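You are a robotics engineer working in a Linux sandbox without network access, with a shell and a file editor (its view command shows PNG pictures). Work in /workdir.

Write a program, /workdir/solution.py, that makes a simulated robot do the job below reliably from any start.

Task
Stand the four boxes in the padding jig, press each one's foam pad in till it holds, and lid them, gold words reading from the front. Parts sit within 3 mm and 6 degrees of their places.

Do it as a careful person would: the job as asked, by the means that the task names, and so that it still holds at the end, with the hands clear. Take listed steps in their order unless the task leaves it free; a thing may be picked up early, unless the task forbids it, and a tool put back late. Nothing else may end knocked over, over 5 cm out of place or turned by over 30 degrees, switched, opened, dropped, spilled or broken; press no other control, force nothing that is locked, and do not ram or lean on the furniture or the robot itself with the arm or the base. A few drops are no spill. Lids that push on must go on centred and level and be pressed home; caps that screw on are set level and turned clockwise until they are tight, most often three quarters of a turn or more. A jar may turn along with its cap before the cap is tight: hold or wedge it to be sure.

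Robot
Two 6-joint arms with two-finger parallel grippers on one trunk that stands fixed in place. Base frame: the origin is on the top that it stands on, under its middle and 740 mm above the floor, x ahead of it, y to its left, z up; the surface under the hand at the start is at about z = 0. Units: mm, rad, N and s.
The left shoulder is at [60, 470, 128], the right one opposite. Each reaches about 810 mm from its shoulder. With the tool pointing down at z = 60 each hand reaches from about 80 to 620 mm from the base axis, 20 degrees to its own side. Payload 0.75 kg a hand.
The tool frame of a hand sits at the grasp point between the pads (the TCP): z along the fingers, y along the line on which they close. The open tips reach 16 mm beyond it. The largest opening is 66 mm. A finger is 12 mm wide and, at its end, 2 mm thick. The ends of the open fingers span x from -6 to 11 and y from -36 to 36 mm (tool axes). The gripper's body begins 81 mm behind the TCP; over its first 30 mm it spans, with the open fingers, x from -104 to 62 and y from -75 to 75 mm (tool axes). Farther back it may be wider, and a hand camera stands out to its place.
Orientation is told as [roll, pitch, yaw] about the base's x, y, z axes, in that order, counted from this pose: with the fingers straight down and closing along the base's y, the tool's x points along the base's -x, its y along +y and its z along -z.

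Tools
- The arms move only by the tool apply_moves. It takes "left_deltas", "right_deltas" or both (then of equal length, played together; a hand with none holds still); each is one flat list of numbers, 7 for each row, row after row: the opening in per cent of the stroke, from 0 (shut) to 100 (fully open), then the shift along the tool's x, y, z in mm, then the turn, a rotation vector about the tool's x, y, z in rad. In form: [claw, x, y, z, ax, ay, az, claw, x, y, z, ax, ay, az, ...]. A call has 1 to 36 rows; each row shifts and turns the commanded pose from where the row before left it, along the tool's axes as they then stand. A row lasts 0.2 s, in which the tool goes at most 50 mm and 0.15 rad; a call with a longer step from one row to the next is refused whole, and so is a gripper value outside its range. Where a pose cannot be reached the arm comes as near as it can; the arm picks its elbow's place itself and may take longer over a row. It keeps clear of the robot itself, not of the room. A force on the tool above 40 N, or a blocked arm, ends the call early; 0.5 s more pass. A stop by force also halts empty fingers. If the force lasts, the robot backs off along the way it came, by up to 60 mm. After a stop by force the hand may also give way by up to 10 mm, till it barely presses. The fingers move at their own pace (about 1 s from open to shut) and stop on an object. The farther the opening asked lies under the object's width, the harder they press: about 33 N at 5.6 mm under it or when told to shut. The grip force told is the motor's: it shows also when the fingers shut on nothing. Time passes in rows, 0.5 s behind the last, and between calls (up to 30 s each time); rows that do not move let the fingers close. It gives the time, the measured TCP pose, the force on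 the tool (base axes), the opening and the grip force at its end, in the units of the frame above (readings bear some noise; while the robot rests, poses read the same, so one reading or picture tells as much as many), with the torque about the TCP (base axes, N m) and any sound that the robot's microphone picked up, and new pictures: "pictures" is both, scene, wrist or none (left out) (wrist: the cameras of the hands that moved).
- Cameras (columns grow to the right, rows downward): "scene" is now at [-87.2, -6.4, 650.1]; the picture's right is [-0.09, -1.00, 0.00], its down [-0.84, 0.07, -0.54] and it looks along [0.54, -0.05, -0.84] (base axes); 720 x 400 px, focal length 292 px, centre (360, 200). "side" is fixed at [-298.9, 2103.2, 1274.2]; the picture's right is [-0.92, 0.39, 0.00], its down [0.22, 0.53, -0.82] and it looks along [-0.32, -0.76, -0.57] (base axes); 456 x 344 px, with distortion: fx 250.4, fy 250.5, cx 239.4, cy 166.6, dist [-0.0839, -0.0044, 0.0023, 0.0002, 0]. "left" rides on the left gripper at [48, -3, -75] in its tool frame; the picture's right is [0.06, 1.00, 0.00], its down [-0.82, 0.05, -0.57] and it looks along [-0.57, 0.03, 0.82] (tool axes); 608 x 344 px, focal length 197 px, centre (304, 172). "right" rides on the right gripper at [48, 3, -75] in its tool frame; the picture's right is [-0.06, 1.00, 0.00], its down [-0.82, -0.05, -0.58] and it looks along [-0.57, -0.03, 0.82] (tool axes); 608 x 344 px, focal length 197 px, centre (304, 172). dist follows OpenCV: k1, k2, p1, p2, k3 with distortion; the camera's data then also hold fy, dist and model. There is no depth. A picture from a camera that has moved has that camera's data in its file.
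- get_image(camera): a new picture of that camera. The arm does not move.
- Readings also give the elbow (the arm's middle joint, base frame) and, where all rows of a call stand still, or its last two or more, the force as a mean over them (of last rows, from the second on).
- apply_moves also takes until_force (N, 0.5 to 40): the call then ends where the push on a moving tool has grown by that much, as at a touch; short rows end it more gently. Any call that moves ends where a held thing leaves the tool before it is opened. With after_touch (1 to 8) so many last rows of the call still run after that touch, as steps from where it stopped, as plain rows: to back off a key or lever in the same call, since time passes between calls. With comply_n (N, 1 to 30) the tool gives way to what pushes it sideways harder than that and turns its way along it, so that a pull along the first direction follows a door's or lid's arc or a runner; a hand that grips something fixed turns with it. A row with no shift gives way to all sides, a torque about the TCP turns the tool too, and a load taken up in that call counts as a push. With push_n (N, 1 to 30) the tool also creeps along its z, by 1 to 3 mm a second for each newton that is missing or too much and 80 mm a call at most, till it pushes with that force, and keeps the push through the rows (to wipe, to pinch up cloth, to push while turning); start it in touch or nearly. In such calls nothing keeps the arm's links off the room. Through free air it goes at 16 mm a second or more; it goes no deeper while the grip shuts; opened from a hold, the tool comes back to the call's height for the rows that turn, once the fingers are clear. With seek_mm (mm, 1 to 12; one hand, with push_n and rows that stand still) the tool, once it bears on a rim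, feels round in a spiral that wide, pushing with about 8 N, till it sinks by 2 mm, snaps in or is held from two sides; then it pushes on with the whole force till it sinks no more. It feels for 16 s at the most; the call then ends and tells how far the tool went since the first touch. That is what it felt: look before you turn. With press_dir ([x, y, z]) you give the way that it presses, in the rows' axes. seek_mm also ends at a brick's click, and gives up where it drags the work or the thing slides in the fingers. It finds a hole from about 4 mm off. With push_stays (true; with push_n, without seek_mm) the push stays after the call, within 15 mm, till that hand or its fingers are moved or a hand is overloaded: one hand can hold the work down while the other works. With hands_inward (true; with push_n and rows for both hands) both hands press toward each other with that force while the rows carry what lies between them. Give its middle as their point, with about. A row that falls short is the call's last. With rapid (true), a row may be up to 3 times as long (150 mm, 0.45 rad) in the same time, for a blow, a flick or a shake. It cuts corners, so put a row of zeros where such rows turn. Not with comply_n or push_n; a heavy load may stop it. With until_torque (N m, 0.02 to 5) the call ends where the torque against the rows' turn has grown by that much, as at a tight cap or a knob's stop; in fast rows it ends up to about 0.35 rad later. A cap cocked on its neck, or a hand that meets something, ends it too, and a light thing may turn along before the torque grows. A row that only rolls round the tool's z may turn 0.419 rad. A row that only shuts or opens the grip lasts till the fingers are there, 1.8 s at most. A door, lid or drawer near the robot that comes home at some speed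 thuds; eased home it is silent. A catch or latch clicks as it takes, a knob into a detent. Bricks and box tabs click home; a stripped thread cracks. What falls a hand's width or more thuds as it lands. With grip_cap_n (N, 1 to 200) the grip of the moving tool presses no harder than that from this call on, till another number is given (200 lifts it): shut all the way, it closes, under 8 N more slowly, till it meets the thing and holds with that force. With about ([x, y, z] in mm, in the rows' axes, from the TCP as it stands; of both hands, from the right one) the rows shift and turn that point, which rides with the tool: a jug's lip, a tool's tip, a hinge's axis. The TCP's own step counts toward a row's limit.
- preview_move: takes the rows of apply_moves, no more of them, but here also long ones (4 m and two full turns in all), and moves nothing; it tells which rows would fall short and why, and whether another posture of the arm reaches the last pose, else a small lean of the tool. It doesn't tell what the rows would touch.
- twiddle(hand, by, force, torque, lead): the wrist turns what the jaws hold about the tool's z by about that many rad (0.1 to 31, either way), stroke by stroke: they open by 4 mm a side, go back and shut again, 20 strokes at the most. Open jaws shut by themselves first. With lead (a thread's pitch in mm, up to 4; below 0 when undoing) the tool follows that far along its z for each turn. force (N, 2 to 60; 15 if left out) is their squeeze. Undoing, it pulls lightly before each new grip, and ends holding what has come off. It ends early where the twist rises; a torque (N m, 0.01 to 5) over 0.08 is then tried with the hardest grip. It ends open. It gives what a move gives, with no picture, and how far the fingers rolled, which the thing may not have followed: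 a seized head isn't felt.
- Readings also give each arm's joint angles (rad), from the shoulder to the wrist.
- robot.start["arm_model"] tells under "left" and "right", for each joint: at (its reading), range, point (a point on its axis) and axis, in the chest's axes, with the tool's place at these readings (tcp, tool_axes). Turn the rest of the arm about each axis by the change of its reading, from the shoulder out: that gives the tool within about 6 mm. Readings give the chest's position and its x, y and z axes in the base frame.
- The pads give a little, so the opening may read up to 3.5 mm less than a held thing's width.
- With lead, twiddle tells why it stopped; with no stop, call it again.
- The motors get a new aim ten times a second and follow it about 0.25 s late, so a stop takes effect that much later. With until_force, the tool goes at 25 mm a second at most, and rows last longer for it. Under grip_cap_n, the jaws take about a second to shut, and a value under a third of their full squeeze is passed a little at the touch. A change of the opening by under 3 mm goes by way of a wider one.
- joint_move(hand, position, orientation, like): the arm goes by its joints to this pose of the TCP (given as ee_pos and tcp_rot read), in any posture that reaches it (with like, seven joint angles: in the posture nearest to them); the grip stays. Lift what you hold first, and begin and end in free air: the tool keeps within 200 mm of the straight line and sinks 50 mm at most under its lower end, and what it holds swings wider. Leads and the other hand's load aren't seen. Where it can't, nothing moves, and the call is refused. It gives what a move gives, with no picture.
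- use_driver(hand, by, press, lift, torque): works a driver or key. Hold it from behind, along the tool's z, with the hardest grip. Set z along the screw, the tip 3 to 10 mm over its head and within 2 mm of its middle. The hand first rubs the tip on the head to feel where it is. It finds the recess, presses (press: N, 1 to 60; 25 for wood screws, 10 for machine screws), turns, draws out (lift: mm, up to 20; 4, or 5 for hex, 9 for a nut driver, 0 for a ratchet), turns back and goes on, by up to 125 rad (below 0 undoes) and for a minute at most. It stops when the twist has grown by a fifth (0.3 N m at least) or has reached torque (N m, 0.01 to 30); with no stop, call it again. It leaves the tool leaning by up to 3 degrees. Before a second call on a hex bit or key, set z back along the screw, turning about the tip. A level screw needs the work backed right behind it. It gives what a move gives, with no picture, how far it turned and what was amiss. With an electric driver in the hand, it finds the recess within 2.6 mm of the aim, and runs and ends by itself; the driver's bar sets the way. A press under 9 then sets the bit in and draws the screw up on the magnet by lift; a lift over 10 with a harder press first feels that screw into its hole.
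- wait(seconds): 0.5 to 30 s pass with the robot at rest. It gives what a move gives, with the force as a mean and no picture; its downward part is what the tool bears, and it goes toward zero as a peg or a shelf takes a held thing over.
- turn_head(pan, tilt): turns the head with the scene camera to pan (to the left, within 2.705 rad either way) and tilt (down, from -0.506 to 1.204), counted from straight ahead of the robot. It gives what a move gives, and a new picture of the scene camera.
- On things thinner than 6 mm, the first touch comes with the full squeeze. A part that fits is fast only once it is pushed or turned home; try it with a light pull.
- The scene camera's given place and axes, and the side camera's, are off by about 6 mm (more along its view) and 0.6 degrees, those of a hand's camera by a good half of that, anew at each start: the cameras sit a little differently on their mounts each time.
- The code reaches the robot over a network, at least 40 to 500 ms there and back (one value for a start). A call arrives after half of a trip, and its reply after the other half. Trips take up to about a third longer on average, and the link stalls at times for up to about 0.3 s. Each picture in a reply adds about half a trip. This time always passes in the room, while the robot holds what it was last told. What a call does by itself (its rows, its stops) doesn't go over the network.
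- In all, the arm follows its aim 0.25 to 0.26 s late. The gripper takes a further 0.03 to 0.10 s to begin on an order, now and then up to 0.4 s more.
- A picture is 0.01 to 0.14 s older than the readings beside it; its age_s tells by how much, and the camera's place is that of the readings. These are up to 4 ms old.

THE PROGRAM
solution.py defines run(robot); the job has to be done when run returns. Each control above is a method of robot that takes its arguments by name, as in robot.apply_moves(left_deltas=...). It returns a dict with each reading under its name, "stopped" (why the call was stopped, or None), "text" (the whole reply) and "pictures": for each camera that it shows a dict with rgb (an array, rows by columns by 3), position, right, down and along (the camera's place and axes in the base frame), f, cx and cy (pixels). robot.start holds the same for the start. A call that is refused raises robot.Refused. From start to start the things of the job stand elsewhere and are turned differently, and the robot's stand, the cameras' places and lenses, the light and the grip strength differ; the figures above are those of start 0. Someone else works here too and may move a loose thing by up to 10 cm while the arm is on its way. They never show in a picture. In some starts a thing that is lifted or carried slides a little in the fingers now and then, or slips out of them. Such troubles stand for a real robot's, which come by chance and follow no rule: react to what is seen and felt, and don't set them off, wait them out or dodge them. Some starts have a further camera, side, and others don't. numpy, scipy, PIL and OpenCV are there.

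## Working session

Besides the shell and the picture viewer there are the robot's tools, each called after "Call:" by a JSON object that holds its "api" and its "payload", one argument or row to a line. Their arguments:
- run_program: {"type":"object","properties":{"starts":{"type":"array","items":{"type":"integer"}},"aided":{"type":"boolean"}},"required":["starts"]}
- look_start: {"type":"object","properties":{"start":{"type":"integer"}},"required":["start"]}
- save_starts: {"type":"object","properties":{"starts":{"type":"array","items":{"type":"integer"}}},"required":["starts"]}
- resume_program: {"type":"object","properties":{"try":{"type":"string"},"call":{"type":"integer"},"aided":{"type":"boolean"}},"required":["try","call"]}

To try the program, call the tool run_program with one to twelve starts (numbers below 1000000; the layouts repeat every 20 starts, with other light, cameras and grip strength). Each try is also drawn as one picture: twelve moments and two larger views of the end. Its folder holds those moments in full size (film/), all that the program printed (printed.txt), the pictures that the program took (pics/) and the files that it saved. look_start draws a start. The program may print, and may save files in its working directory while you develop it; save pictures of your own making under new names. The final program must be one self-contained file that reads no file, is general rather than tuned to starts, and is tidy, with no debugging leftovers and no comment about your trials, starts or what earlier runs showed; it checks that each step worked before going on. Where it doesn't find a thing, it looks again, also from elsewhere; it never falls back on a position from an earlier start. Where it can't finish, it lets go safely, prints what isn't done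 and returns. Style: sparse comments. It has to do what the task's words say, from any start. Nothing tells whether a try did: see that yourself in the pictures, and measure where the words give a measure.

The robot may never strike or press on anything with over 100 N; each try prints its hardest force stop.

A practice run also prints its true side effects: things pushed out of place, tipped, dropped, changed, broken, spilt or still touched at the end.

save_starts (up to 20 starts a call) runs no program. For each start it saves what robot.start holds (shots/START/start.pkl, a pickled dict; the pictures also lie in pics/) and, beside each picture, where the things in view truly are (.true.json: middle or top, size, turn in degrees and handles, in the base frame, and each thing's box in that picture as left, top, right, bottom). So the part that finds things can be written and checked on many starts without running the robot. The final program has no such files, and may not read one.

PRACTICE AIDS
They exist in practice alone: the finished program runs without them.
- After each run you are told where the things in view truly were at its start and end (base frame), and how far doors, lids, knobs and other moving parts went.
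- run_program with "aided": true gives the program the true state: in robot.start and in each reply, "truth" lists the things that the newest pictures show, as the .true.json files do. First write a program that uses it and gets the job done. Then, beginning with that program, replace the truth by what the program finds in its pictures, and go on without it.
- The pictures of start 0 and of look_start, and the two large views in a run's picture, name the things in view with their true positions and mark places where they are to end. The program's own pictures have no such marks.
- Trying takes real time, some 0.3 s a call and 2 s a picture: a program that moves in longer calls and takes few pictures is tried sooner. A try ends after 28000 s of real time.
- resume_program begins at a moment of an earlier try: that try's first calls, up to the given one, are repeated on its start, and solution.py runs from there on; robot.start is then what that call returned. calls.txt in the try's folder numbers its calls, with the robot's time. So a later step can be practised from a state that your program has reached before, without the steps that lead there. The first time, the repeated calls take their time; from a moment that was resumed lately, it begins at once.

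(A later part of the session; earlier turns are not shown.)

View /workdir/view/sc0.png

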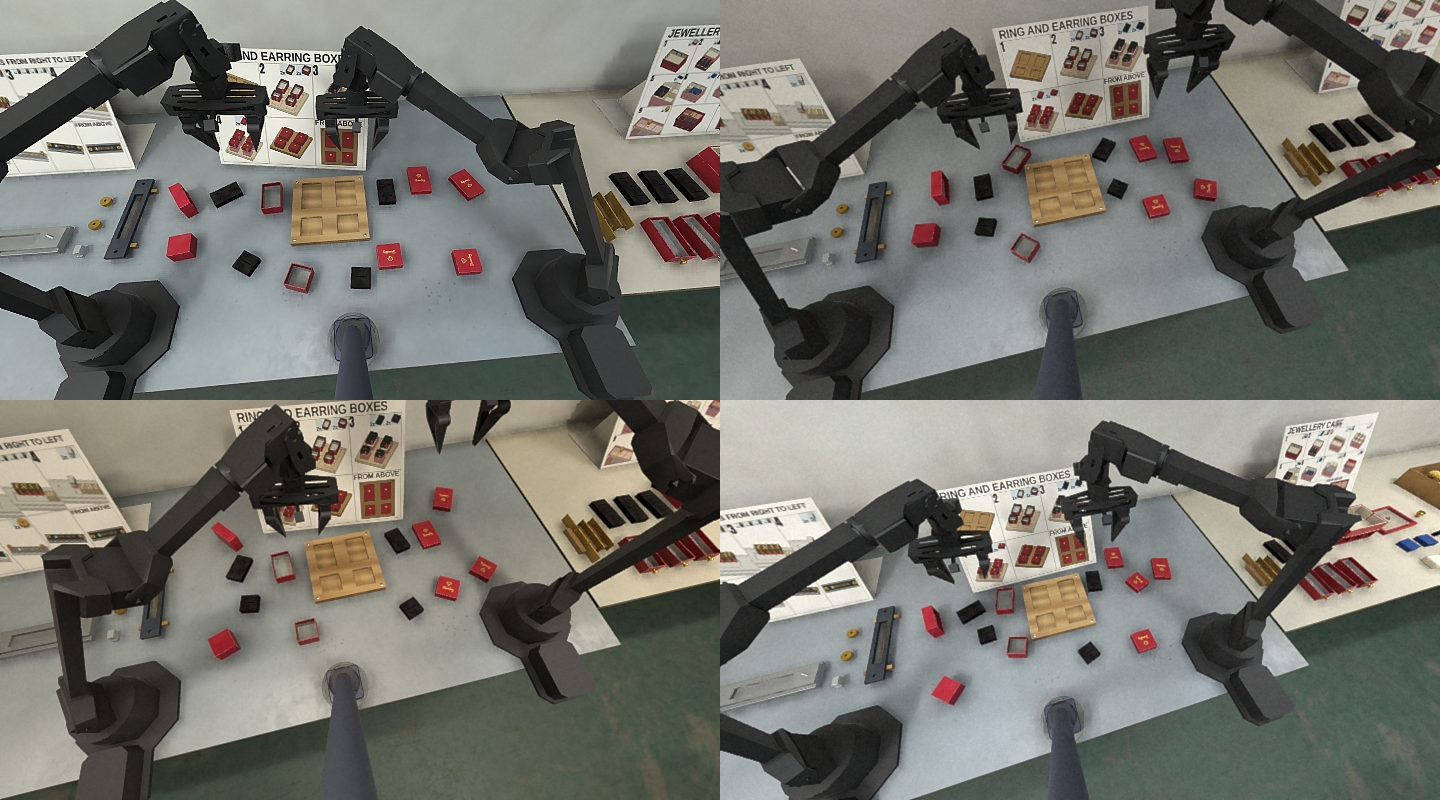

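View /workdir/view/sc1.png

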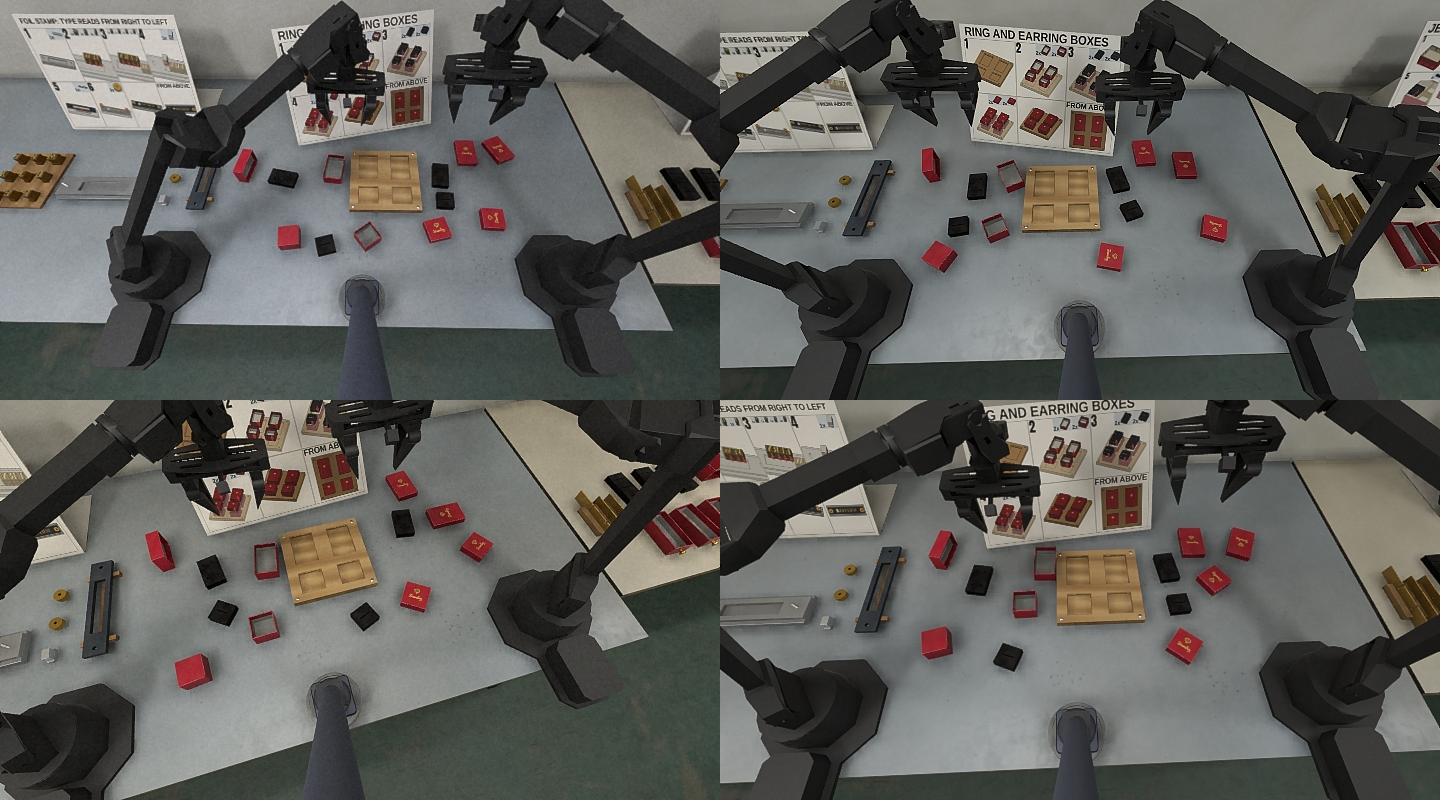

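View /workdir/view/sc2.png

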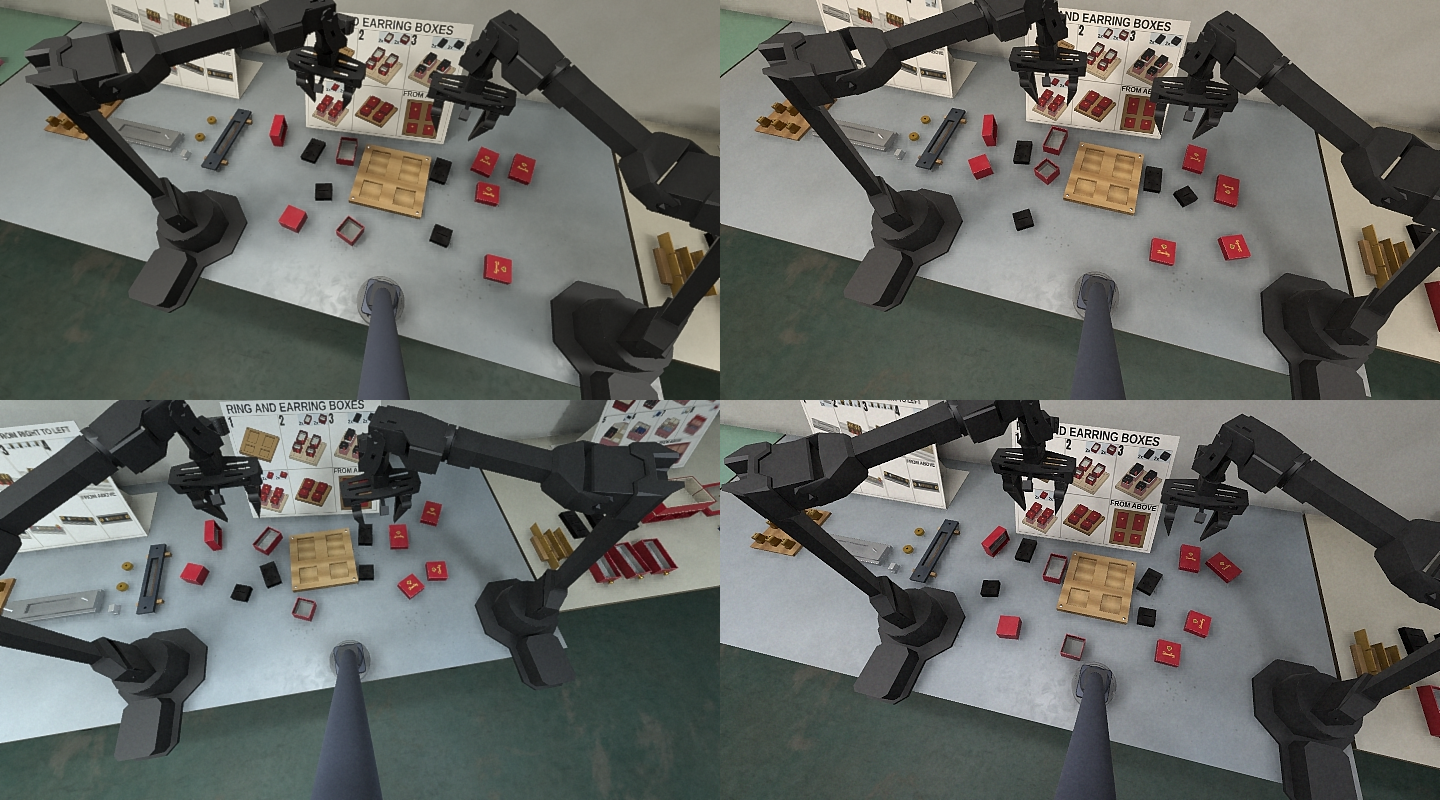

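View /workdir/view/sc4.png

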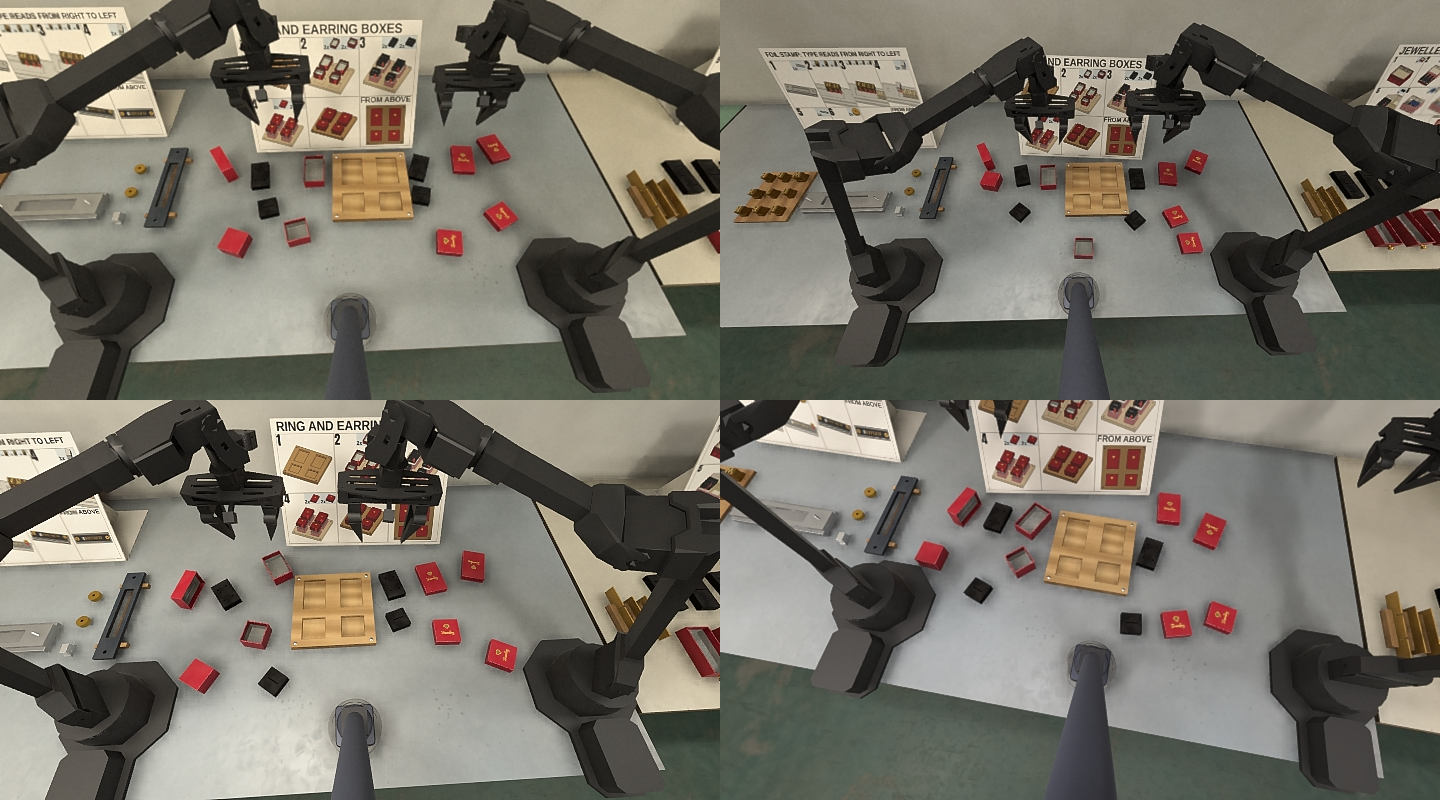

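Call:
{"api": "look_start", "payload": {
  "start": 8
}}

```text
t: 0.0
left_ee_pos: [356.1, 217.8, 212.0]
left_tcp_rot: [0.011, 0.012, -0.004]
left_ft_force: [-0.7, 0.1, 0.1]
left_wrist_torque: [-0.01, 0.01, 0.02]
left_gripper_width: 66.0
left_grip_force: 0.0
left_joint angles: [0.707, 0.112, 0.0, 1.485, 0.0, 1.562, 0.702]
left_elbow: [130.1, 410.1, 420.0]
right_ee_pos: [345.7, -69.5, 210.4]
right_tcp_rot: [-0.016, 0.01, 0.005]
right_ft_force: [-0.6, 0.4, -0.6]
right_wrist_torque: [0.05, 0.0, 0.01]
right_gripper_width: 66.0
right_grip_force: 0.1
right_joint angles: [0.951, 0.517, 0.0, 0.885, 0.0, 1.759, 0.946]
right_elbow: [176.0, -307.1, 359.0]
chest position: [-0.1, -0.2, 128.0]
chest axes: [[1.0, 0.0004, 0.0], [-0.0004, 1.0, 0.0], [0.0, 0.0, 1.0]]
head pan, tilt: [0.253, 1.079]
pictures: runs/002_start8/pics/000_scene.png, runs/002_start8/pics/000_right.png, runs/002_start8/pics/000_left.png, runs/002_start8/pics/000_side.png
```

View /workdir/runs/002_start8/pics/000_scene.png

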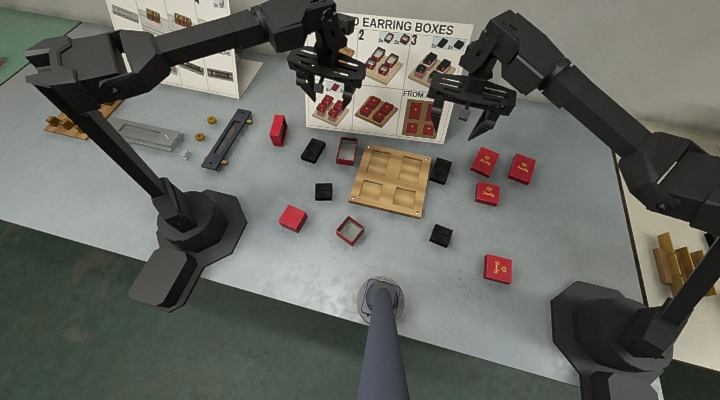

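```bash
cd /workdir; ls runs runs/*; python3 -c "
import cv2,numpy as np
a=cv2.imread('shots/8/pics/000_right.png'); b=cv2.imread('shots/8/pics/000_left.png')
im=np.vstack([a[::-1,::-1],b[::-1,::-1]])
cv2.imwrite('view/a.png',cv2.resize(im,None,fx=2,fy=2,interpolation=cv2.INTER_CUBIC))
"
```

```text
runs:
002_start8

runs/002_start8:
pics
```

View /workdir/view/a.png

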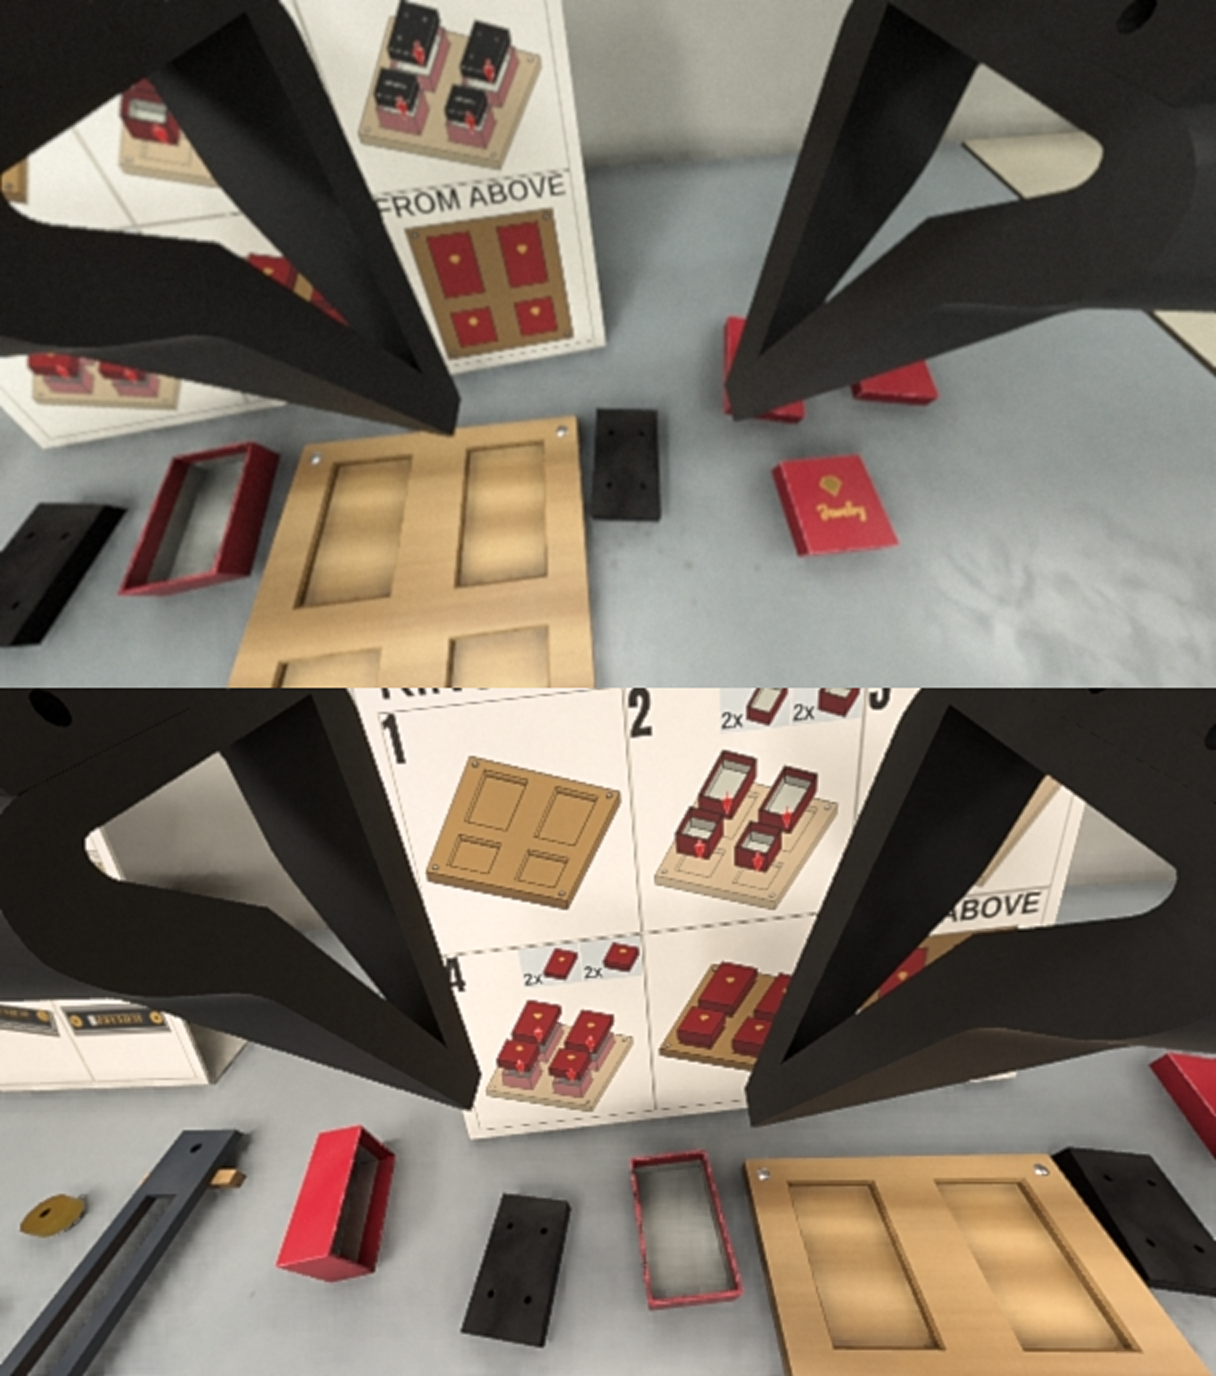

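```bash
cd /workdir; cat > solution.py <<'E'
import numpy as np, pickle, os, sys, time
from scipy.spatial.transform import Rotation as Rot
R0=np.diag([-1.,1,-1])
def rot_of(rpy): return Rot.from_euler('xyz',rpy).as_matrix()@R0
LOG=[]
def run(robot):
    print(os.getcwd(), os.listdir('.'), os.path.exists('/workdir/shots'), sys.version, os.cpu_count())
    print([a for a in dir(robot) if not a.startswith('_')])
    st={'r':robot.start}
    print(robot.start.get('truth'))
    def pose(h):
        r=st['r']; return np.array(r[h+'_ee_pos']), rot_of(r[h+'_tcp_rot'])
    def call(tag,**k):
        t0=time.time()
        r=robot.apply_moves(**k); st['r']=r; LOG.append((tag,k,r))
        h='left' if 'left_deltas' in k else 'right'
        print(tag, r['t'], r[h+'_ee_pos'], r[h+'_tcp_rot'], r[h+'_ft_force'], r['stopped'], round(time.time()-t0,2))
        return r
    def rows(h,p,R,claw=100,v=30,w=0.12):
        p0,Rc=pose(h)
        rv=Rot.from_matrix(Rc.T@R).as_rotvec(); d=np.array(p)-p0
        n=int(max(1,np.ceil(np.linalg.norm(d)/v),np.ceil(np.linalg.norm(rv)/w)))
        out=[]
        for i in range(n):
            out+=[claw,*(Rc.T@d/n),*(rv/n)]
            Rc=Rc@Rot.from_rotvec(rv/n).as_matrix()
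        return [float(x) for x in out]
    def go(h,p,rpy,pic=None,claw=100):
        k={h+'_deltas':rows(h,p,rot_of(rpy),claw)+[claw,0,0,0,0,0,0]}
        if pic: k['pictures']=pic
        return call(f'{h} {p} {rpy}',**k)
    r=go('right',[250,-400,250],[0,0,0]); print(r['text'])
    go('left',[250,400,250],[0,0,0])
    r=robot.turn_head(pan=0,tilt=1.05); LOG.append(('head',{},r)); print(r['text'])
    for p,rpy in [([330,40,200],[0,0,0]),([330,40,120],[0,0,0]),([380,40,70],[0,0,0]),([320,40,120],[0,0.4,0]),([330,40,120],[0,0,-0.8]),([330,40,120],[0,0,0.8]),
                  ([390,189,70],[0,0,0]),([410,314,60],[0,0,0]),([390,380,100],[0,0,0]),([260,388,80],[0,0,0]),([210,234,60],[0,0,0]),([165,111,70],[0,0,0])]:
        go('left',p,rpy); go('left',p,rpy,'wrist')
    for d in [(1,0,0)]*5+[(-1,0,0)]*7+[(0,1,0)]*5+[(0,-1,0)]*7+[(0,0,-1)]*5+[(0,0,1)]*7:
        call(f'step {d}',left_deltas=[100,*d,0,0,0,100,0,0,0,0,0,0])
    go('left',[250,400,250],[0,0,0])
    for p,rpy in [([330,40,200],[0,0,0]),([330,40,120],[0,0,0]),([420,-210,60],[0,0,0]),([200,-97,60],[0,0,0])]:
        go('right',p,rpy); go('right',p,rpy,'wrist')
    go('right',[300,-100,150],[0,0,0],'both',claw=70)
    go('right',[300,-100,150],[0,0,0],'both',claw=0)
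    go('right',[300,-100,150],[0,0,1.57],'both',claw=100)
    pickle.dump((robot.start,LOG),open('log.pkl','wb'))
E
```

```text
(no output)
```

Call:
{"api": "run_program", "payload": {
  "starts": [0],
  "aided": true
}}

```text
start 0: the program ran to its end; ended at 120 s after 75 calls; force stops 0; side effects: none; picture: runs/003_start0/film.png
truly, at the start (base frame, mm): ring box middle [138.0, 111.0, 17.0], turned -109.0 degrees; ring box lid middle [176.0, -97.0, 10.0], turned 91.0 degrees; ring box middle [235.0, 388.0, 17.0], turned -81.0 degrees; ring box lid middle [148.0, -273.0, 10.0], turned 0.0 degrees; earring box middle [362.0, 189.0, 14.0], turned -86.0 degrees; earring box lid middle [393.0, -210.0, 8.0], turned -91.0 degrees; earring box middle [365.0, 413.0, 25.0], turned 113.0 degrees; earring box lid middle [368.0, -337.0, 8.0], turned 115.0 degrees; ring pad middle [185.0, 234.0, 9.0], turned -121.0 degrees; ring pad middle [130.0, -26.0, 9.0], turned -97.0 degrees; earring pad middle [387.0, 314.0, 8.0], turned 30.0 degrees; earring pad middle [361.0, -114.0, 8.0], turned -91.0 degrees; leaflet middle [567.0, 129.0, 133.0], turned -98.0 degrees; clamp frame middle [334.0, 538.0, 16.0], turned 0.0 degrees; frame rest middle [334.0, 538.0, 6.0], turned -90.0 degrees
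truly, at the end (base frame, mm): ring box middle [138.0, 111.0, 17.0], turned -109.0 degrees; ring box lid middle [176.0, -97.0, 10.0], turned 91.0 degrees; ring box middle [235.0, 388.0, 17.0], turned -81.0 degrees; ring box lid middle [148.0, -273.0, 10.0], turned 0.0 degrees; earring box middle [362.0, 189.0, 14.0], turned -86.0 degrees; earring box lid middle [393.0, -210.0, 8.0], turned -91.0 degrees; earring box middle [365.0, 413.0, 25.0], turned 113.0 degrees; earring box lid middle [368.0, -337.0, 8.0], turned 115.0 degrees; ring pad middle [185.0, 234.0, 9.0], turned -121.0 degrees; ring pad middle [130.0, -26.0, 9.0], turned -97.0 degrees; earring pad middle [387.0, 314.0, 8.0], turned 30.0 degrees; earring pad middle [361.0, -114.0, 8.0], turned -91.0 degrees; clamp frame middle [334.0, 538.0, 16.0], turned 0.0 degrees; frame rest middle [334.0, 538.0, 6.0], turned -90.0 degrees; spacer middle [249.0, 630.0, 11.0], turned -86.0 degrees; thumb nut middle [319.0, 625.0, 7.0], turned 90.0 degrees
.87
step (0, -1, 0) 78.3 [165.9, 109.5, 70.4] [0.002, -0.003, 0.002] [0.5, 3.0, 0.3] None 0.87
step (0, 0, -1) 79.5 [165.9, 109.2, 70.6] [0.002, -0.003, 0.002] [-1.0, 2.5, -0.4] None 1.23
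step (0, 0, -1) 80.7 [166.2, 109.1, 71.3] [0.002, -0.002, 0.002] [-0.7, 2.5, -0.2] None 0.88
step (0, 0, -1) 81.8 [166.2, 108.9, 71.8] [0.004, -0.002, 0.002] [-0.6, 2.5, -0.2] None 0.88
step (0, 0, -1) 83.0 [166.2, 108.6, 72.4] [0.004, -0.002, 0.002] [-0.6, 2.7, 0.2] None 0.98
step (0, 0, -1) 84.2 [165.9, 109.2, 72.9] [0.008, 0.0, 0.002] [0.1, 2.1, -1.2] None 1.01
step (0, 0, 1) 85.3 [166.0, 109.0, 73.1] [0.007, -0.002, 0.002] [-0.1, -0.5, 0.0] None 1.38
step (0, 0, 1) 86.5 [166.1, 108.7, 73.2] [0.007, -0.002, 0.002] [-0.3, -0.5, 0.0] None 0.94
step (0, 0, 1) 87.7 [166.2, 108.7, 73.1] [0.005, -0.001, 0.002] [-0.5, 1.3, 0.2] None 0.88
step (0, 0, 1) 88.9 [166.4, 107.5, 73.2] [0.002, -0.004, 0.002] [-1.0, 0.2, 0.1] None 0.8
step (0, 0, 1) 90.0 [166.4, 107.4, 72.5] [0.0, -0.004, 0.002] [-0.8, 1.9, 0.4] None 0.77
step (0, 0, 1) 91.2 [166.3, 107.4, 70.2] [0.005, -0.001, 0.002] [-0.1, 1.0, 1.1] None 1.15
step (0, 0, 1) 92.4 [166.3, 107.3, 70.2] [0.005, -0.001, 0.002] [0.2, 1.6, -0.1] None 0.75
left [250, 400, 250] [0, 0, 0] 95.7 [249.8, 398.3, 243.1] [-0.003, 0.019, -0.007] [-0.3, -0.1, -2.0] None 1.9
right [330, 40, 200] [0, 0, 0] 99.7 [328.1, -1.9, 200.9] [-0.007, -0.002, -0.003] [-1.9, -1.9, 0.4] None 2.89
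right [330, 40, 200] [0, 0, 0] 100.7 [327.9, -1.4, 200.5] [-0.007, -0.002, -0.002] [-1.5, -1.3, 0.2] None 1.48
right [330, 40, 120] [0, 0, 0] 102.4 [329.7, 26.8, 140.1] [-0.012, 0.0, -0.002] [-0.8, -0.7, 1.2] None 1.18
right [330, 40, 120] [0, 0, 0] 103.4 [329.3, 32.7, 130.1] [-0.005, 0.0, -0.002] [0.6, -0.5, 1.3] None 1.82
right [420, -210, 60] [0, 0, 0] 106.3 [416.8, -209.1, 48.4] [0.0, 0.016, -0.002] [2.6, 1.7, -1.3] None 2.36
right [420, -210, 60] [0, 0, 0] 107.5 [416.9, -209.3, 57.4] [0.005, 0.005, 0.002] [1.0, 0.4, -2.1] None 1.6
right [200, -97, 60] [0, 0, 0] 110.4 [203.3, -98.5, 61.5] [-0.005, -0.021, 0.005] [0.3, 0.3, -0.5] None 2.05
right [200, -97, 60] [0, 0, 0] 111.7 [200.9, -96.9, 63.0] [0.0, -0.007, -0.001] [-0.7, -0.8, -0.8] None 2.35
right [300, -100, 150] [0, 0, 0] 113.8 [300.7, -100.5, 151.5] [0.012, 0.0, -0.003] [-1.6, -2.2, -0.4] None 2.49
right [300, -100, 150] [0, 0, 0] 115.2 [300.5, -99.7, 150.0] [0.0, 0.007, -0.002] [-1.5, -2.8, 0.3] None 2.07
right [300, -100, 150] [0, 0, 1.57] 119.3 [300.3, -98.6, 149.4] [0.0, 0.0, 1.571] [0.2, 0.5, 0.0] None 3.0
```

```bash
cd /workdir; ls runs/003_start0 runs/003_start0/pics | head -70; cut -c1-900 runs/003_start0/printed.txt | head -130
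```

```text
runs/003_start0:
calls.txt
film
film.png
log.pkl
pics
printed.txt
solution.py

runs/003_start0/pics:
000_left.json
000_left.png
000_right.json
000_right.png
000_scene.json
000_scene.png
000_side.json
000_side.png
004_scene.json
004_scene.png
006_left.json
006_left.png
009_left.json
009_left.png
011_left.json
011_left.png
014_left.json
014_left.png
016_left.json
016_left.png
019_left.json
019_left.png
022_left.json
022_left.png
025_left.json
025_left.png
027_left.json
027_left.png
030_left.json
030_left.png
032_left.json
032_left.png
035_left.json
035_left.png
082_right.json
082_right.png
085_right.json
085_right.png
087_right.json
087_right.png
090_right.json
090_right.png
091_right.json
091_right.png
091_scene.json
091_scene.png
092_right.json
092_right.png
092_scene.json
092_scene.png
093_right.json
093_right.png
093_scene.json
093_scene.png
/workdir/runs/003_start0 ['.link', 'solution.py', 'printed.txt', 'pics'] True 3.13.15 (main, Aug  5 2026, 12:25:43) [GCC 15.3.0] 2
['Refused', 'start']
[{'name': 'ring box', 'centre': [138.0, 111.0, 17.0], 'size': [50.0, 50.0, 34.0], 'yaw': -109.0, 'tilt': 0, 'foot_top_z': [0.0, 34.0]}, {'name': 'ring box lid', 'centre': [176.0, -97.0, 10.0], 'size': [55.0, 55.0, 20.0], 'yaw': 91.0, 'tilt': 0, 'foot_top_z': [0.0, 20.0]}, {'name': 'ring box', 'centre': [235.0, 388.0, 17.0], 'size': [50.0, 50.0, 34.0], 'yaw': -81.0, 'tilt': 180, 'foot_top_z': [0.0, 34.0]}, {'name': 'ring box lid', 'centre': [148.0, -273.0, 10.0], 'size': [55.0, 55.0, 20.0], 'yaw': 0.0, 'tilt': 0, 'foot_top_z': [0.0, 20.0]}, {'name': 'earring box', 'centre': [362.0, 189.0, 14.0], 'size': [50.0, 80.0, 28.0], 'yaw': -86.0, 'tilt': 0, 'foot_top_z': [0.0, 28.0]}, {'name': 'earring box lid', 'centre': [393.0, -210.0, 8.0], 'size': [55.0, 85.0, 16.0], 'yaw': -91.0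, 'tilt': 0, 'foot_top_z': [0.0, 16.0]}, {'name': 'earring box', 'centre': [365.0, 413.0, 25.0], 'size': [50.0, 80.0,
right [250, -400, 250] [0, 0, 0] 3.5 [248.5, -400.6, 250.0] [0.01, -0.004, 0.002] [1.9, 1.2, 0.0] None 2.18
t: 3.5
left_ee_pos: [302.7, 182.7, 275.1]
left_tcp_rot: [0.014, 0.011, -0.003]
left_ft_force: [-0.8, 0.8, -0.8]
left_wrist_torque: [-0.09, -0.06, 0.03]
left_gripper_width: 66.0
left_grip_force: 0.0
left_joint angles: [0.869, 0.084, 0.0, 1.311, 0.0, 1.765, 0.866]
left_elbow: [114.0, 405.8, 422.0]
right_ee_pos: [248.5, -400.6, 250.0]
right_tcp_rot: [0.01, -0.004, 0.002]
right_ft_force: [1.9, 1.2, 0.0]
right_wrist_torque: [0.0, -0.06, -0.01]
right_gripper_width: 66.0
right_grip_force: 0.1
right_joint angles: [0.344, -0.525, 0.0, 1.988, 0.009, 1.672, 0.342]
right_elbow: [-33.0, -503.0, 418.0]
right joints allow a turn about the tool's z of: [2.618, -3.316]
chest position: [-0.1, -0.2, 127.9]
chest axes: [[1.0, 0.0, 0.0], [0.0, 1.0, 0.0], [0.0, 0.0, 1.0]]
head pan, tilt: [-0.087, 0.997]
left [250, 400, 250] [0, 0, 0] 6.0 [251.5, 397.8, 249.4] [-0.009, -0.005, -0.002] [2.5, -0.1, 1.3] None 1.68
t: 7.3
left_ee_pos: [251.3, 397.8, 249.3]
left_tcp_rot: [-0.01, -0.005, 0.0]
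left_ft_force: [0.8, -0.1, 0.7]
left_wrist_torque: [-0.01, -0.05, 0.0]
left_gripper_width: 66.0
left_grip_force: 0.0
left_joint angles: [0.353, -0.515, 0.0, 1.984, 0.007, 1.665, 0.353]
left_elbow: [-30.2, 503.1, 418.9]
right_ee_pos: [248.1, -400.7, 249.8]
right_tcp_rot: [0.01, -0.002, 0.002]
right_ft_force: [1.6, 0.4, 0.6]
right_wrist_torque: [-0.01, -0.01, 0.01]
right_gripper_width: 66.0
right_grip_force: 0.1
right_joint angles: [0.344, -0.525, 0.0, 1.99, 0.01, 1.672, 0.342]
right_elbow: [-33.0, -503.2, 417.0]
chest position: [-0.1, -0.2, 127.9]
chest axes: [[1.0, 0.0, 0.0], [0.0, 1.0, 0.0], [0.0, 0.0, 1.0]]
head pan, tilt: [0.0, 1.049]
left [330, 40, 200] [0, 0, 0] 11.0 [328.7, 45.6, 197.8] [0.005, 0.004, 0.002] [-2.6, 4.2, -1.3] None 2.57
left [330, 40, 200] [0, 0, 0] 12.2 [331.9, 39.5, 200.0] [0.002, -0.002, 0.002] [-2.2, 3.6, -0.9] None 1.44
left [330, 40, 120] [0, 0, 0] 14.0 [329.7, 37.2, 115.3] [0.01, 0.004, 0.002] [1.9, -3.8, 0.5] None 1.23
left [330, 40, 120] [0, 0, 0] 15.1 [328.5, 38.8, 113.6] [0.012, 0.005, -0.007] [3.6, -4.6, 0.4] None 1.75
left [380, 40, 70] [0, 0, 0] 16.9 [380.2, 43.1, 81.3] [-0.01, -0.004, 0.005] [-2.7, 4.3, -0.8] None 1.19
left [380, 40, 70] [0, 0, 0] 18.0 [381.3, 40.5, 69.8] [-0.007, 0.0, 0.002] [-2.8, 2.9, -0.8] None 1.6
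left [320, 40, 120] [0, 0.4, 0] 19.9 [317.8, 37.7, 119.6] [-0.004, 0.387, -0.014] [-2.5, 5.0, -2.2] None 1.49
left [320, 40, 120] [0, 0.4, 0] 21.1 [320.5, 40.2, 120.0] [0.003, 0.403, 0.004] [-2.5, 3.2, -1.2] None 2.01
left [330, 40, 120] [0, 0, -0.8] 23.8 [332.1, 38.3, 109.0] [0.002, 0.026, -0.788] [3.1, -4.9, 0.6] None 1.95
left [330, 40, 120] [0, 0, -0.8] 25.0 [330.3, 41.1, 120.5] [-0.005, -0.005, -0.805] [2.8, -4.4, -0.3] None 1.87
left [330, 40, 120] [0, 0, 0.8] 28.9 [329.1, 41.6, 123.1] [-0.004, -0.002, 0.794] [-0.9, 0.5, -1.0] None 2.71
left [330, 40, 120] [0, 0, 0.8] 30.1 [330.2, 39.4, 126.1] [-0.012, 0.0, 0.803] [-1.5, 3.2, -0.4] None 1.59
left [390, 189, 70] [0, 0, 0] 32.6 [389.0, 184.8, 64.5] [-0.002, 0.016, 0.004] [2.2, -2.0, -1.1] None 2.22
left [390, 189, 70] [0, 0, 0] 33.8 [388.1, 188.7, 68.9] [0.002, 0.002, -0.004] [2.7, -2.1, -0.2] None 1.72
left [410, 314, 60] [0, 0, 0] 35.9 [409.1, 315.1, 61.3] [-0.007, 0.0, 0.002] [3.6, -1.4, -0.1] None 1.69
left [410, 314, 60] [0, 0, 0] 37.0 [409.1, 315.2, 61.4] [-0.005, 0.0, 0.002] [0.4, -0.3, -0.3] None 1.71
left [390, 380, 100] [0, 0, 0] 38.7 [393.9, 377.3, 99.2] [-0.005, -0.003, 0.0] [3.0, -0.2, -0.9] None 1.37
left [390, 380, 100] [0, 0, 0] 40.0 [390.1, 379.8, 100.1] [-0.005, -0.003, -0.002] [2.5, -0.7, -0.8] None 1.44
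left [260, 388, 80] [0, 0, 0] 42.1 [259.7, 389.2, 81.8] [0.005, -0.005, 0.002] [2.2, -0.7, 0.5] None 1.39
left [260, 388, 80] [0, 0, 0] 43.2 [260.0, 388.4, 81.6] [0.002, -0.007, 0.0] [0.1, 0.6, 0.8] None 1.95
left [210, 234, 60] [0, 0, 0] 45.5 [209.9, 239.8, 57.6] [0.009, -0.004, -0.005] [-0.6, 1.7, -0.2] None 1.49
left [210, 234, 60] [0, 0, 0] 46.7 [210.8, 233.0, 60.9] [-0.005, 0.0, 0.004] [-0.8, 1.5, 0.3] None 1.5
left [165, 111, 70] [0, 0, 0] 48.8 [165.4, 110.8, 69.1] [0.0, -0.002, 0.001] [-1.4, 2.7, 0.4] None 1.38
left [165, 111, 70] [0, 0, 0] 50.0 [165.3, 110.9, 69.4] [0.002, -0.002, 0.001] [0.5, 1.9, -0.5] None 2.06
step (1, 0, 0) 51.3 [165.0, 110.7, 69.6] [0.002, -0.002, 0.003] [-0.6, 1.3, -0.9] None 0.88
step (1, 0, 0) 52.5 [163.8, 110.2, 69.9] [0.002, -0.002, 0.003] [-0.2, 0.1, -1.2] None 0.85
step (1, 0, 0) 53.6 [162.7, 109.8, 69.8] [0.002, -0.002, 0.003] [-0.9, -0.2, -0.7] None 0.9
step (1, 0, 0) 54.8 [161.9, 109.3, 69.8] [0.002, -0.002, 0.003] [0.5, -0.4, -0.5] None 0.87
step (1, 0, 0) 56.0 [160.2, 109.3, 69.8] [0.002, -0.002, 0.003] [0.5, -0.5, -0.5] None 1.65
step (-1, 0, 0) 57.1 [160.2, 109.3, 69.8] [0.002, -0.002, 0.001] [0.4, -0.7, -0.7] None 1.02
step (-1, 0, 0) 58.3 [160.2, 109.3, 69.8] [0.002, -0.002, 0.001] [0.4, 0.0, -0.1] None 1.0
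step (-1, 0, 0) 59.5 [161.0, 109.4, 69.7] [0.002, -0.002, 0.001] [-0.2, -0.7, -0.4] None 0.93
step (-1, 0, 0) 60.7 [161.4, 109.6, 69.7] [0.002, -0.002, 0.001] [-0.8, 1.1, -0.2] None 0.9
step (-1, 0, 0) 61.9 [161.9, 109.6, 69.9] [0.002, -0.002, 0.001] [-0.9, 0.3, 0.3] None 1.41
step (-1, 0, 0) 63.0 [163.6, 110.1, 70.0] [0.002, -0.002, 0.001] [-0.5, 2.4, -0.3] None 0.86
step (-1, 0, 0) 64.2 [164.0, 110.4, 70.1] [0.003, -0.002, 0.002] [-1.0, 0.7, -0.1] None 0.83
step (0, 1, 0) 65.4 [164.5, 110.5, 70.1] [0.003, -0.002, 0.002] [-0.7, 1.2, 0.7] None 0.8
step (0, 1, 0) 66.6 [164.6, 110.6, 70.1] [0.003, -0.002, 0.002] [0.1, -1.3, -0.2] None 0.84
step (0, 1, 0) 67.7 [164.7, 110.7, 70.0] [0.003, -0.002, 0.002] [0.6, -2.1, 0.5] None 1.24
step (0, 1, 0) 68.9 [164.8, 112.2, 69.1] [0.007, 0.0, 0.002] [0.3, -3.0, -0.2] None 0.73
step (0, 1, 0) 70.0 [164.8, 112.7, 68.7] [0.009, 0.0, 0.002] [0.7, -2.0, 0.7] None 0.75
step (0, -1, 0) 71.2 [164.8, 112.8, 68.6] [0.009, 0.0, 0.002] [0.6, -2.4, 0.9] None 0.85
step (0, -1, 0) 72.4 [164.8, 112.9, 68.6] [0.009, 0.0, 0.002] [0.9, -1.4, -0.2] None 0.83
step (0, -1, 0) 73.6 [164.9, 112.8, 68.6] [0.007, 0.0, 0.002] [-0.2, 1.3, -0.2] None 1.29
step (0, -1, 0) 74.8 [165.3, 112.1, 69.4] [0.005, -0.002, 0.002] [-0.1, 1.7, 1.0] None 0.72
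step (0, -1, 0) 76.0 [165.4, 111.8, 69.6] [0.005, -0.002, 0.002] [-1.1, 2.5, 0.6] None 0.78
step (0, -1, 0) 77.1 [165.6, 110.6, 70.4] [0.002, -0.002, 0.002] [-0.1, 2.5, -1.0] None 0.87
step (0, -1, 0) 78.3 [165.9, 109.5, 70.4] [0.002, -0.003, 0.002] [0.5, 3.0, 0.3] None 0.87
step (0, 0, -1) 79.5 [165.9, 109.2, 70.6] [0.002, -0.003, 0.002] [-1.0, 2.5, -0.4] None 1.23
step (0, 0, -1) 80.7 [166.2, 109.1, 71.3] [0.002, -0.002, 0.002] [-0.7, 2.5, -0.2] None 0.88
step (0, 0, -1) 81.8 [166.2, 108.9, 71.8] [0.004, -0.002, 0.002] [-0.6, 2.5, -0.2] None 0.88
step (0, 0, -1) 83.0 [166.2, 108.6, 72.4] [0.004, -0.002, 0.002] [-0.6, 2.7, 0.2] None 0.98
step (0, 0, -1) 84.2 [165.9, 109.2, 72.9] [0.008, 0.0, 0.002] [0.1, 2.1, -1.2] None 1.01
step (0, 0, 1) 85.3 [166.0, 109.0, 73.1] [0.007, -0.002, 0.002] [-0.1, -0.5, 0.0] None 1.38
step (0, 0, 1) 86.5 [166.1, 108.7, 73.2] [0.007, -0.002, 0.002] [-0.3, -0.5, 0.0] None 0.94
step (0, 0, 1) 87.7 [166.2, 108.7, 73.1] [0.005, -0.001, 0.002] [-0.5, 1.3, 0.2] None 0.88
step (0, 0, 1) 88.9 [166.4, 107.5, 73.2] [0.002, -0.004, 0.002] [-1.0, 0.2, 0.1] None 0.8
step (0, 0, 1) 90.0 [166.4, 107.4, 72.5] [0.0, -0.004, 0.002] [-0.8, 1.9, 0.4] None 0.77
step (0, 0, 1) 91.2 [166.3, 107.4, 70.2] [0.005, -0.001, 0.002] [-0.1, 1.0, 1.1] None 1.15
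step (0, 0, 1) 92.4 [166.3, 107.3, 70.2] [0.005, -0.001, 0.002] [0.2, 1.6, -0.1] None 0.75
left [250, 400, 250] [0, 0, 0] 95.7 [249.8, 398.3, 243.1] [-0.003, 0.019, -0.007] [-0.3, -0.1, -2.0] None 1.9
right [330, 40, 200] [0, 0, 0] 99.7 [328.1, -1.9, 200.9] [-0.007, -0.002, -0.003] [-1.9, -1.9, 0.4] None 2.89
right [330, 40, 200] [0, 0, 0] 100.7 [327.9, -1.4, 200.5] [-0.007, -0.002, -0.002] [-1.5, -1.3, 0.2] None 1.48
right [330, 40, 120] [0, 0, 0] 102.4 [329.7, 26.8, 140.1] [-0.012, 0.0, -0.002] [-0.8, -0.7, 1.2] None 1.18
right [330, 40, 120] [0, 0, 0] 103.4 [329.3, 32.7, 130.1] [-0.005, 0.0, -0.002] [0.6, -0.5, 1.3] None 1.82
right [420, -210, 60] [0, 0, 0] 106.3 [416.8, -209.1, 48.4] [0.0, 0.016, -0.002] [2.6, 1.7, -1.3] None 2.36
right [420, -210, 60] [0, 0, 0] 107.5 [416.9, -209.3, 57.4] [0.005, 0.005, 0.002] [1.0, 0.4, -2.1] None 1.6
right [200, -97, 60] [0, 0, 0] 110.4 [203.3, -98.5, 61.5] [-0.005, -0.021, 0.005] [0.3, 0.3, -0.5] None 2.05
right [200, -97, 60] [0, 0, 0] 111.7 [200.9, -96.9, 63.0] [0.0, -0.007, -0.001] [-0.7, -0.8, -0.8] None 2.35
right [300, -100, 150] [0, 0, 0] 113.8 [300.7, -100.5, 151.5] [0.012, 0.0, -0.003] [-1.6, -2.2, -0.4] None 2.49
right [300, -100, 150] [0, 0, 0] 115.2 [300.5, -99.7, 150.0] [0.0, 0.007, -0.002] [-1.5, -2.8, 0.3] None 2.07
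right [300, -100, 150] [0, 0, 1.57] 119.3 [300.3, -98.6, 149.4] [0.0, 0.0, 1.571] [0.2, 0.5, 0.0] None 3.0
```

View /workdir/runs/003_start0/film.png

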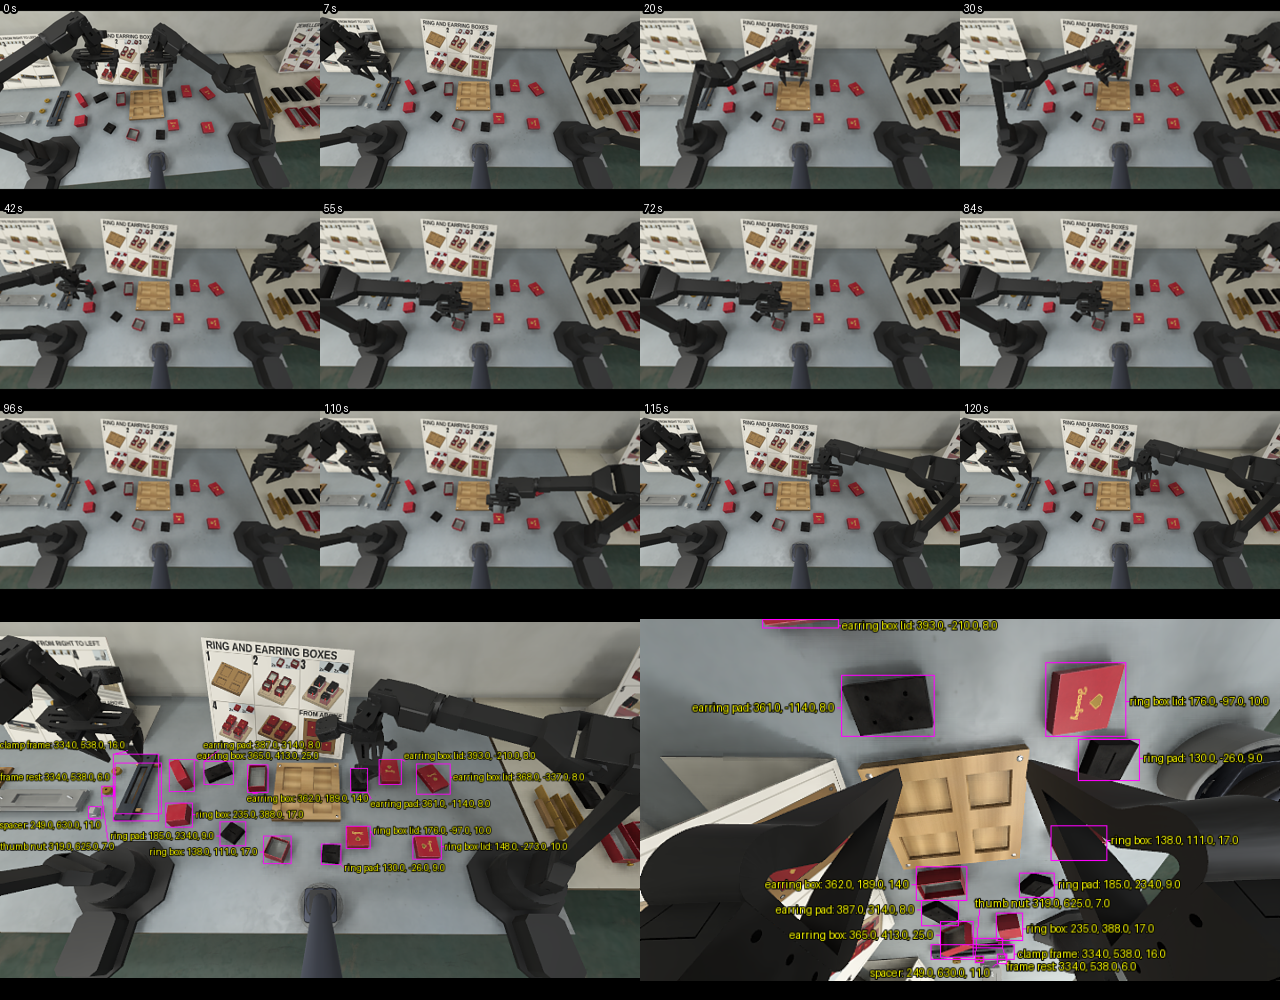

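```bash
cd /workdir; cat > mont.py <<'E'
import sys,cv2,numpy as np
def mont(ims,cols=2,out='view/a.png',scale=1.0):
    ims=[cv2.resize(i,None,fx=scale,fy=scale,interpolation=cv2.INTER_CUBIC) if scale!=1 else i for i in ims]
    H=max(i.shape[0] for i in ims);W=max(i.shape[1] for i in ims)
    rows=(len(ims)+cols-1)//cols
    M=np.zeros((rows*H,cols*W,3),np.uint8)
    for k,i in enumerate(ims): M[k//cols*H:k//cols*H+i.shape[0],k%cols*W:k%cols*W+i.shape[1]]=i
    cv2.imwrite('/workdir/'+out,M)
if __name__=='__main__':
    cols=int(sys.argv[1]); sc=float(sys.argv[2])
    mont([cv2.imread(f) for f in sys.argv[3:]],cols,scale=sc)
E
cd runs/003_start0/pics; python3 /workdir/mont.py 2 1 009_left.png 011_left.png 014_left.png 022_left.png 025_left.png 027_left.png 032_left.png 035_left.png 087_right.png 092_right.png
```

```text
(no output)
```

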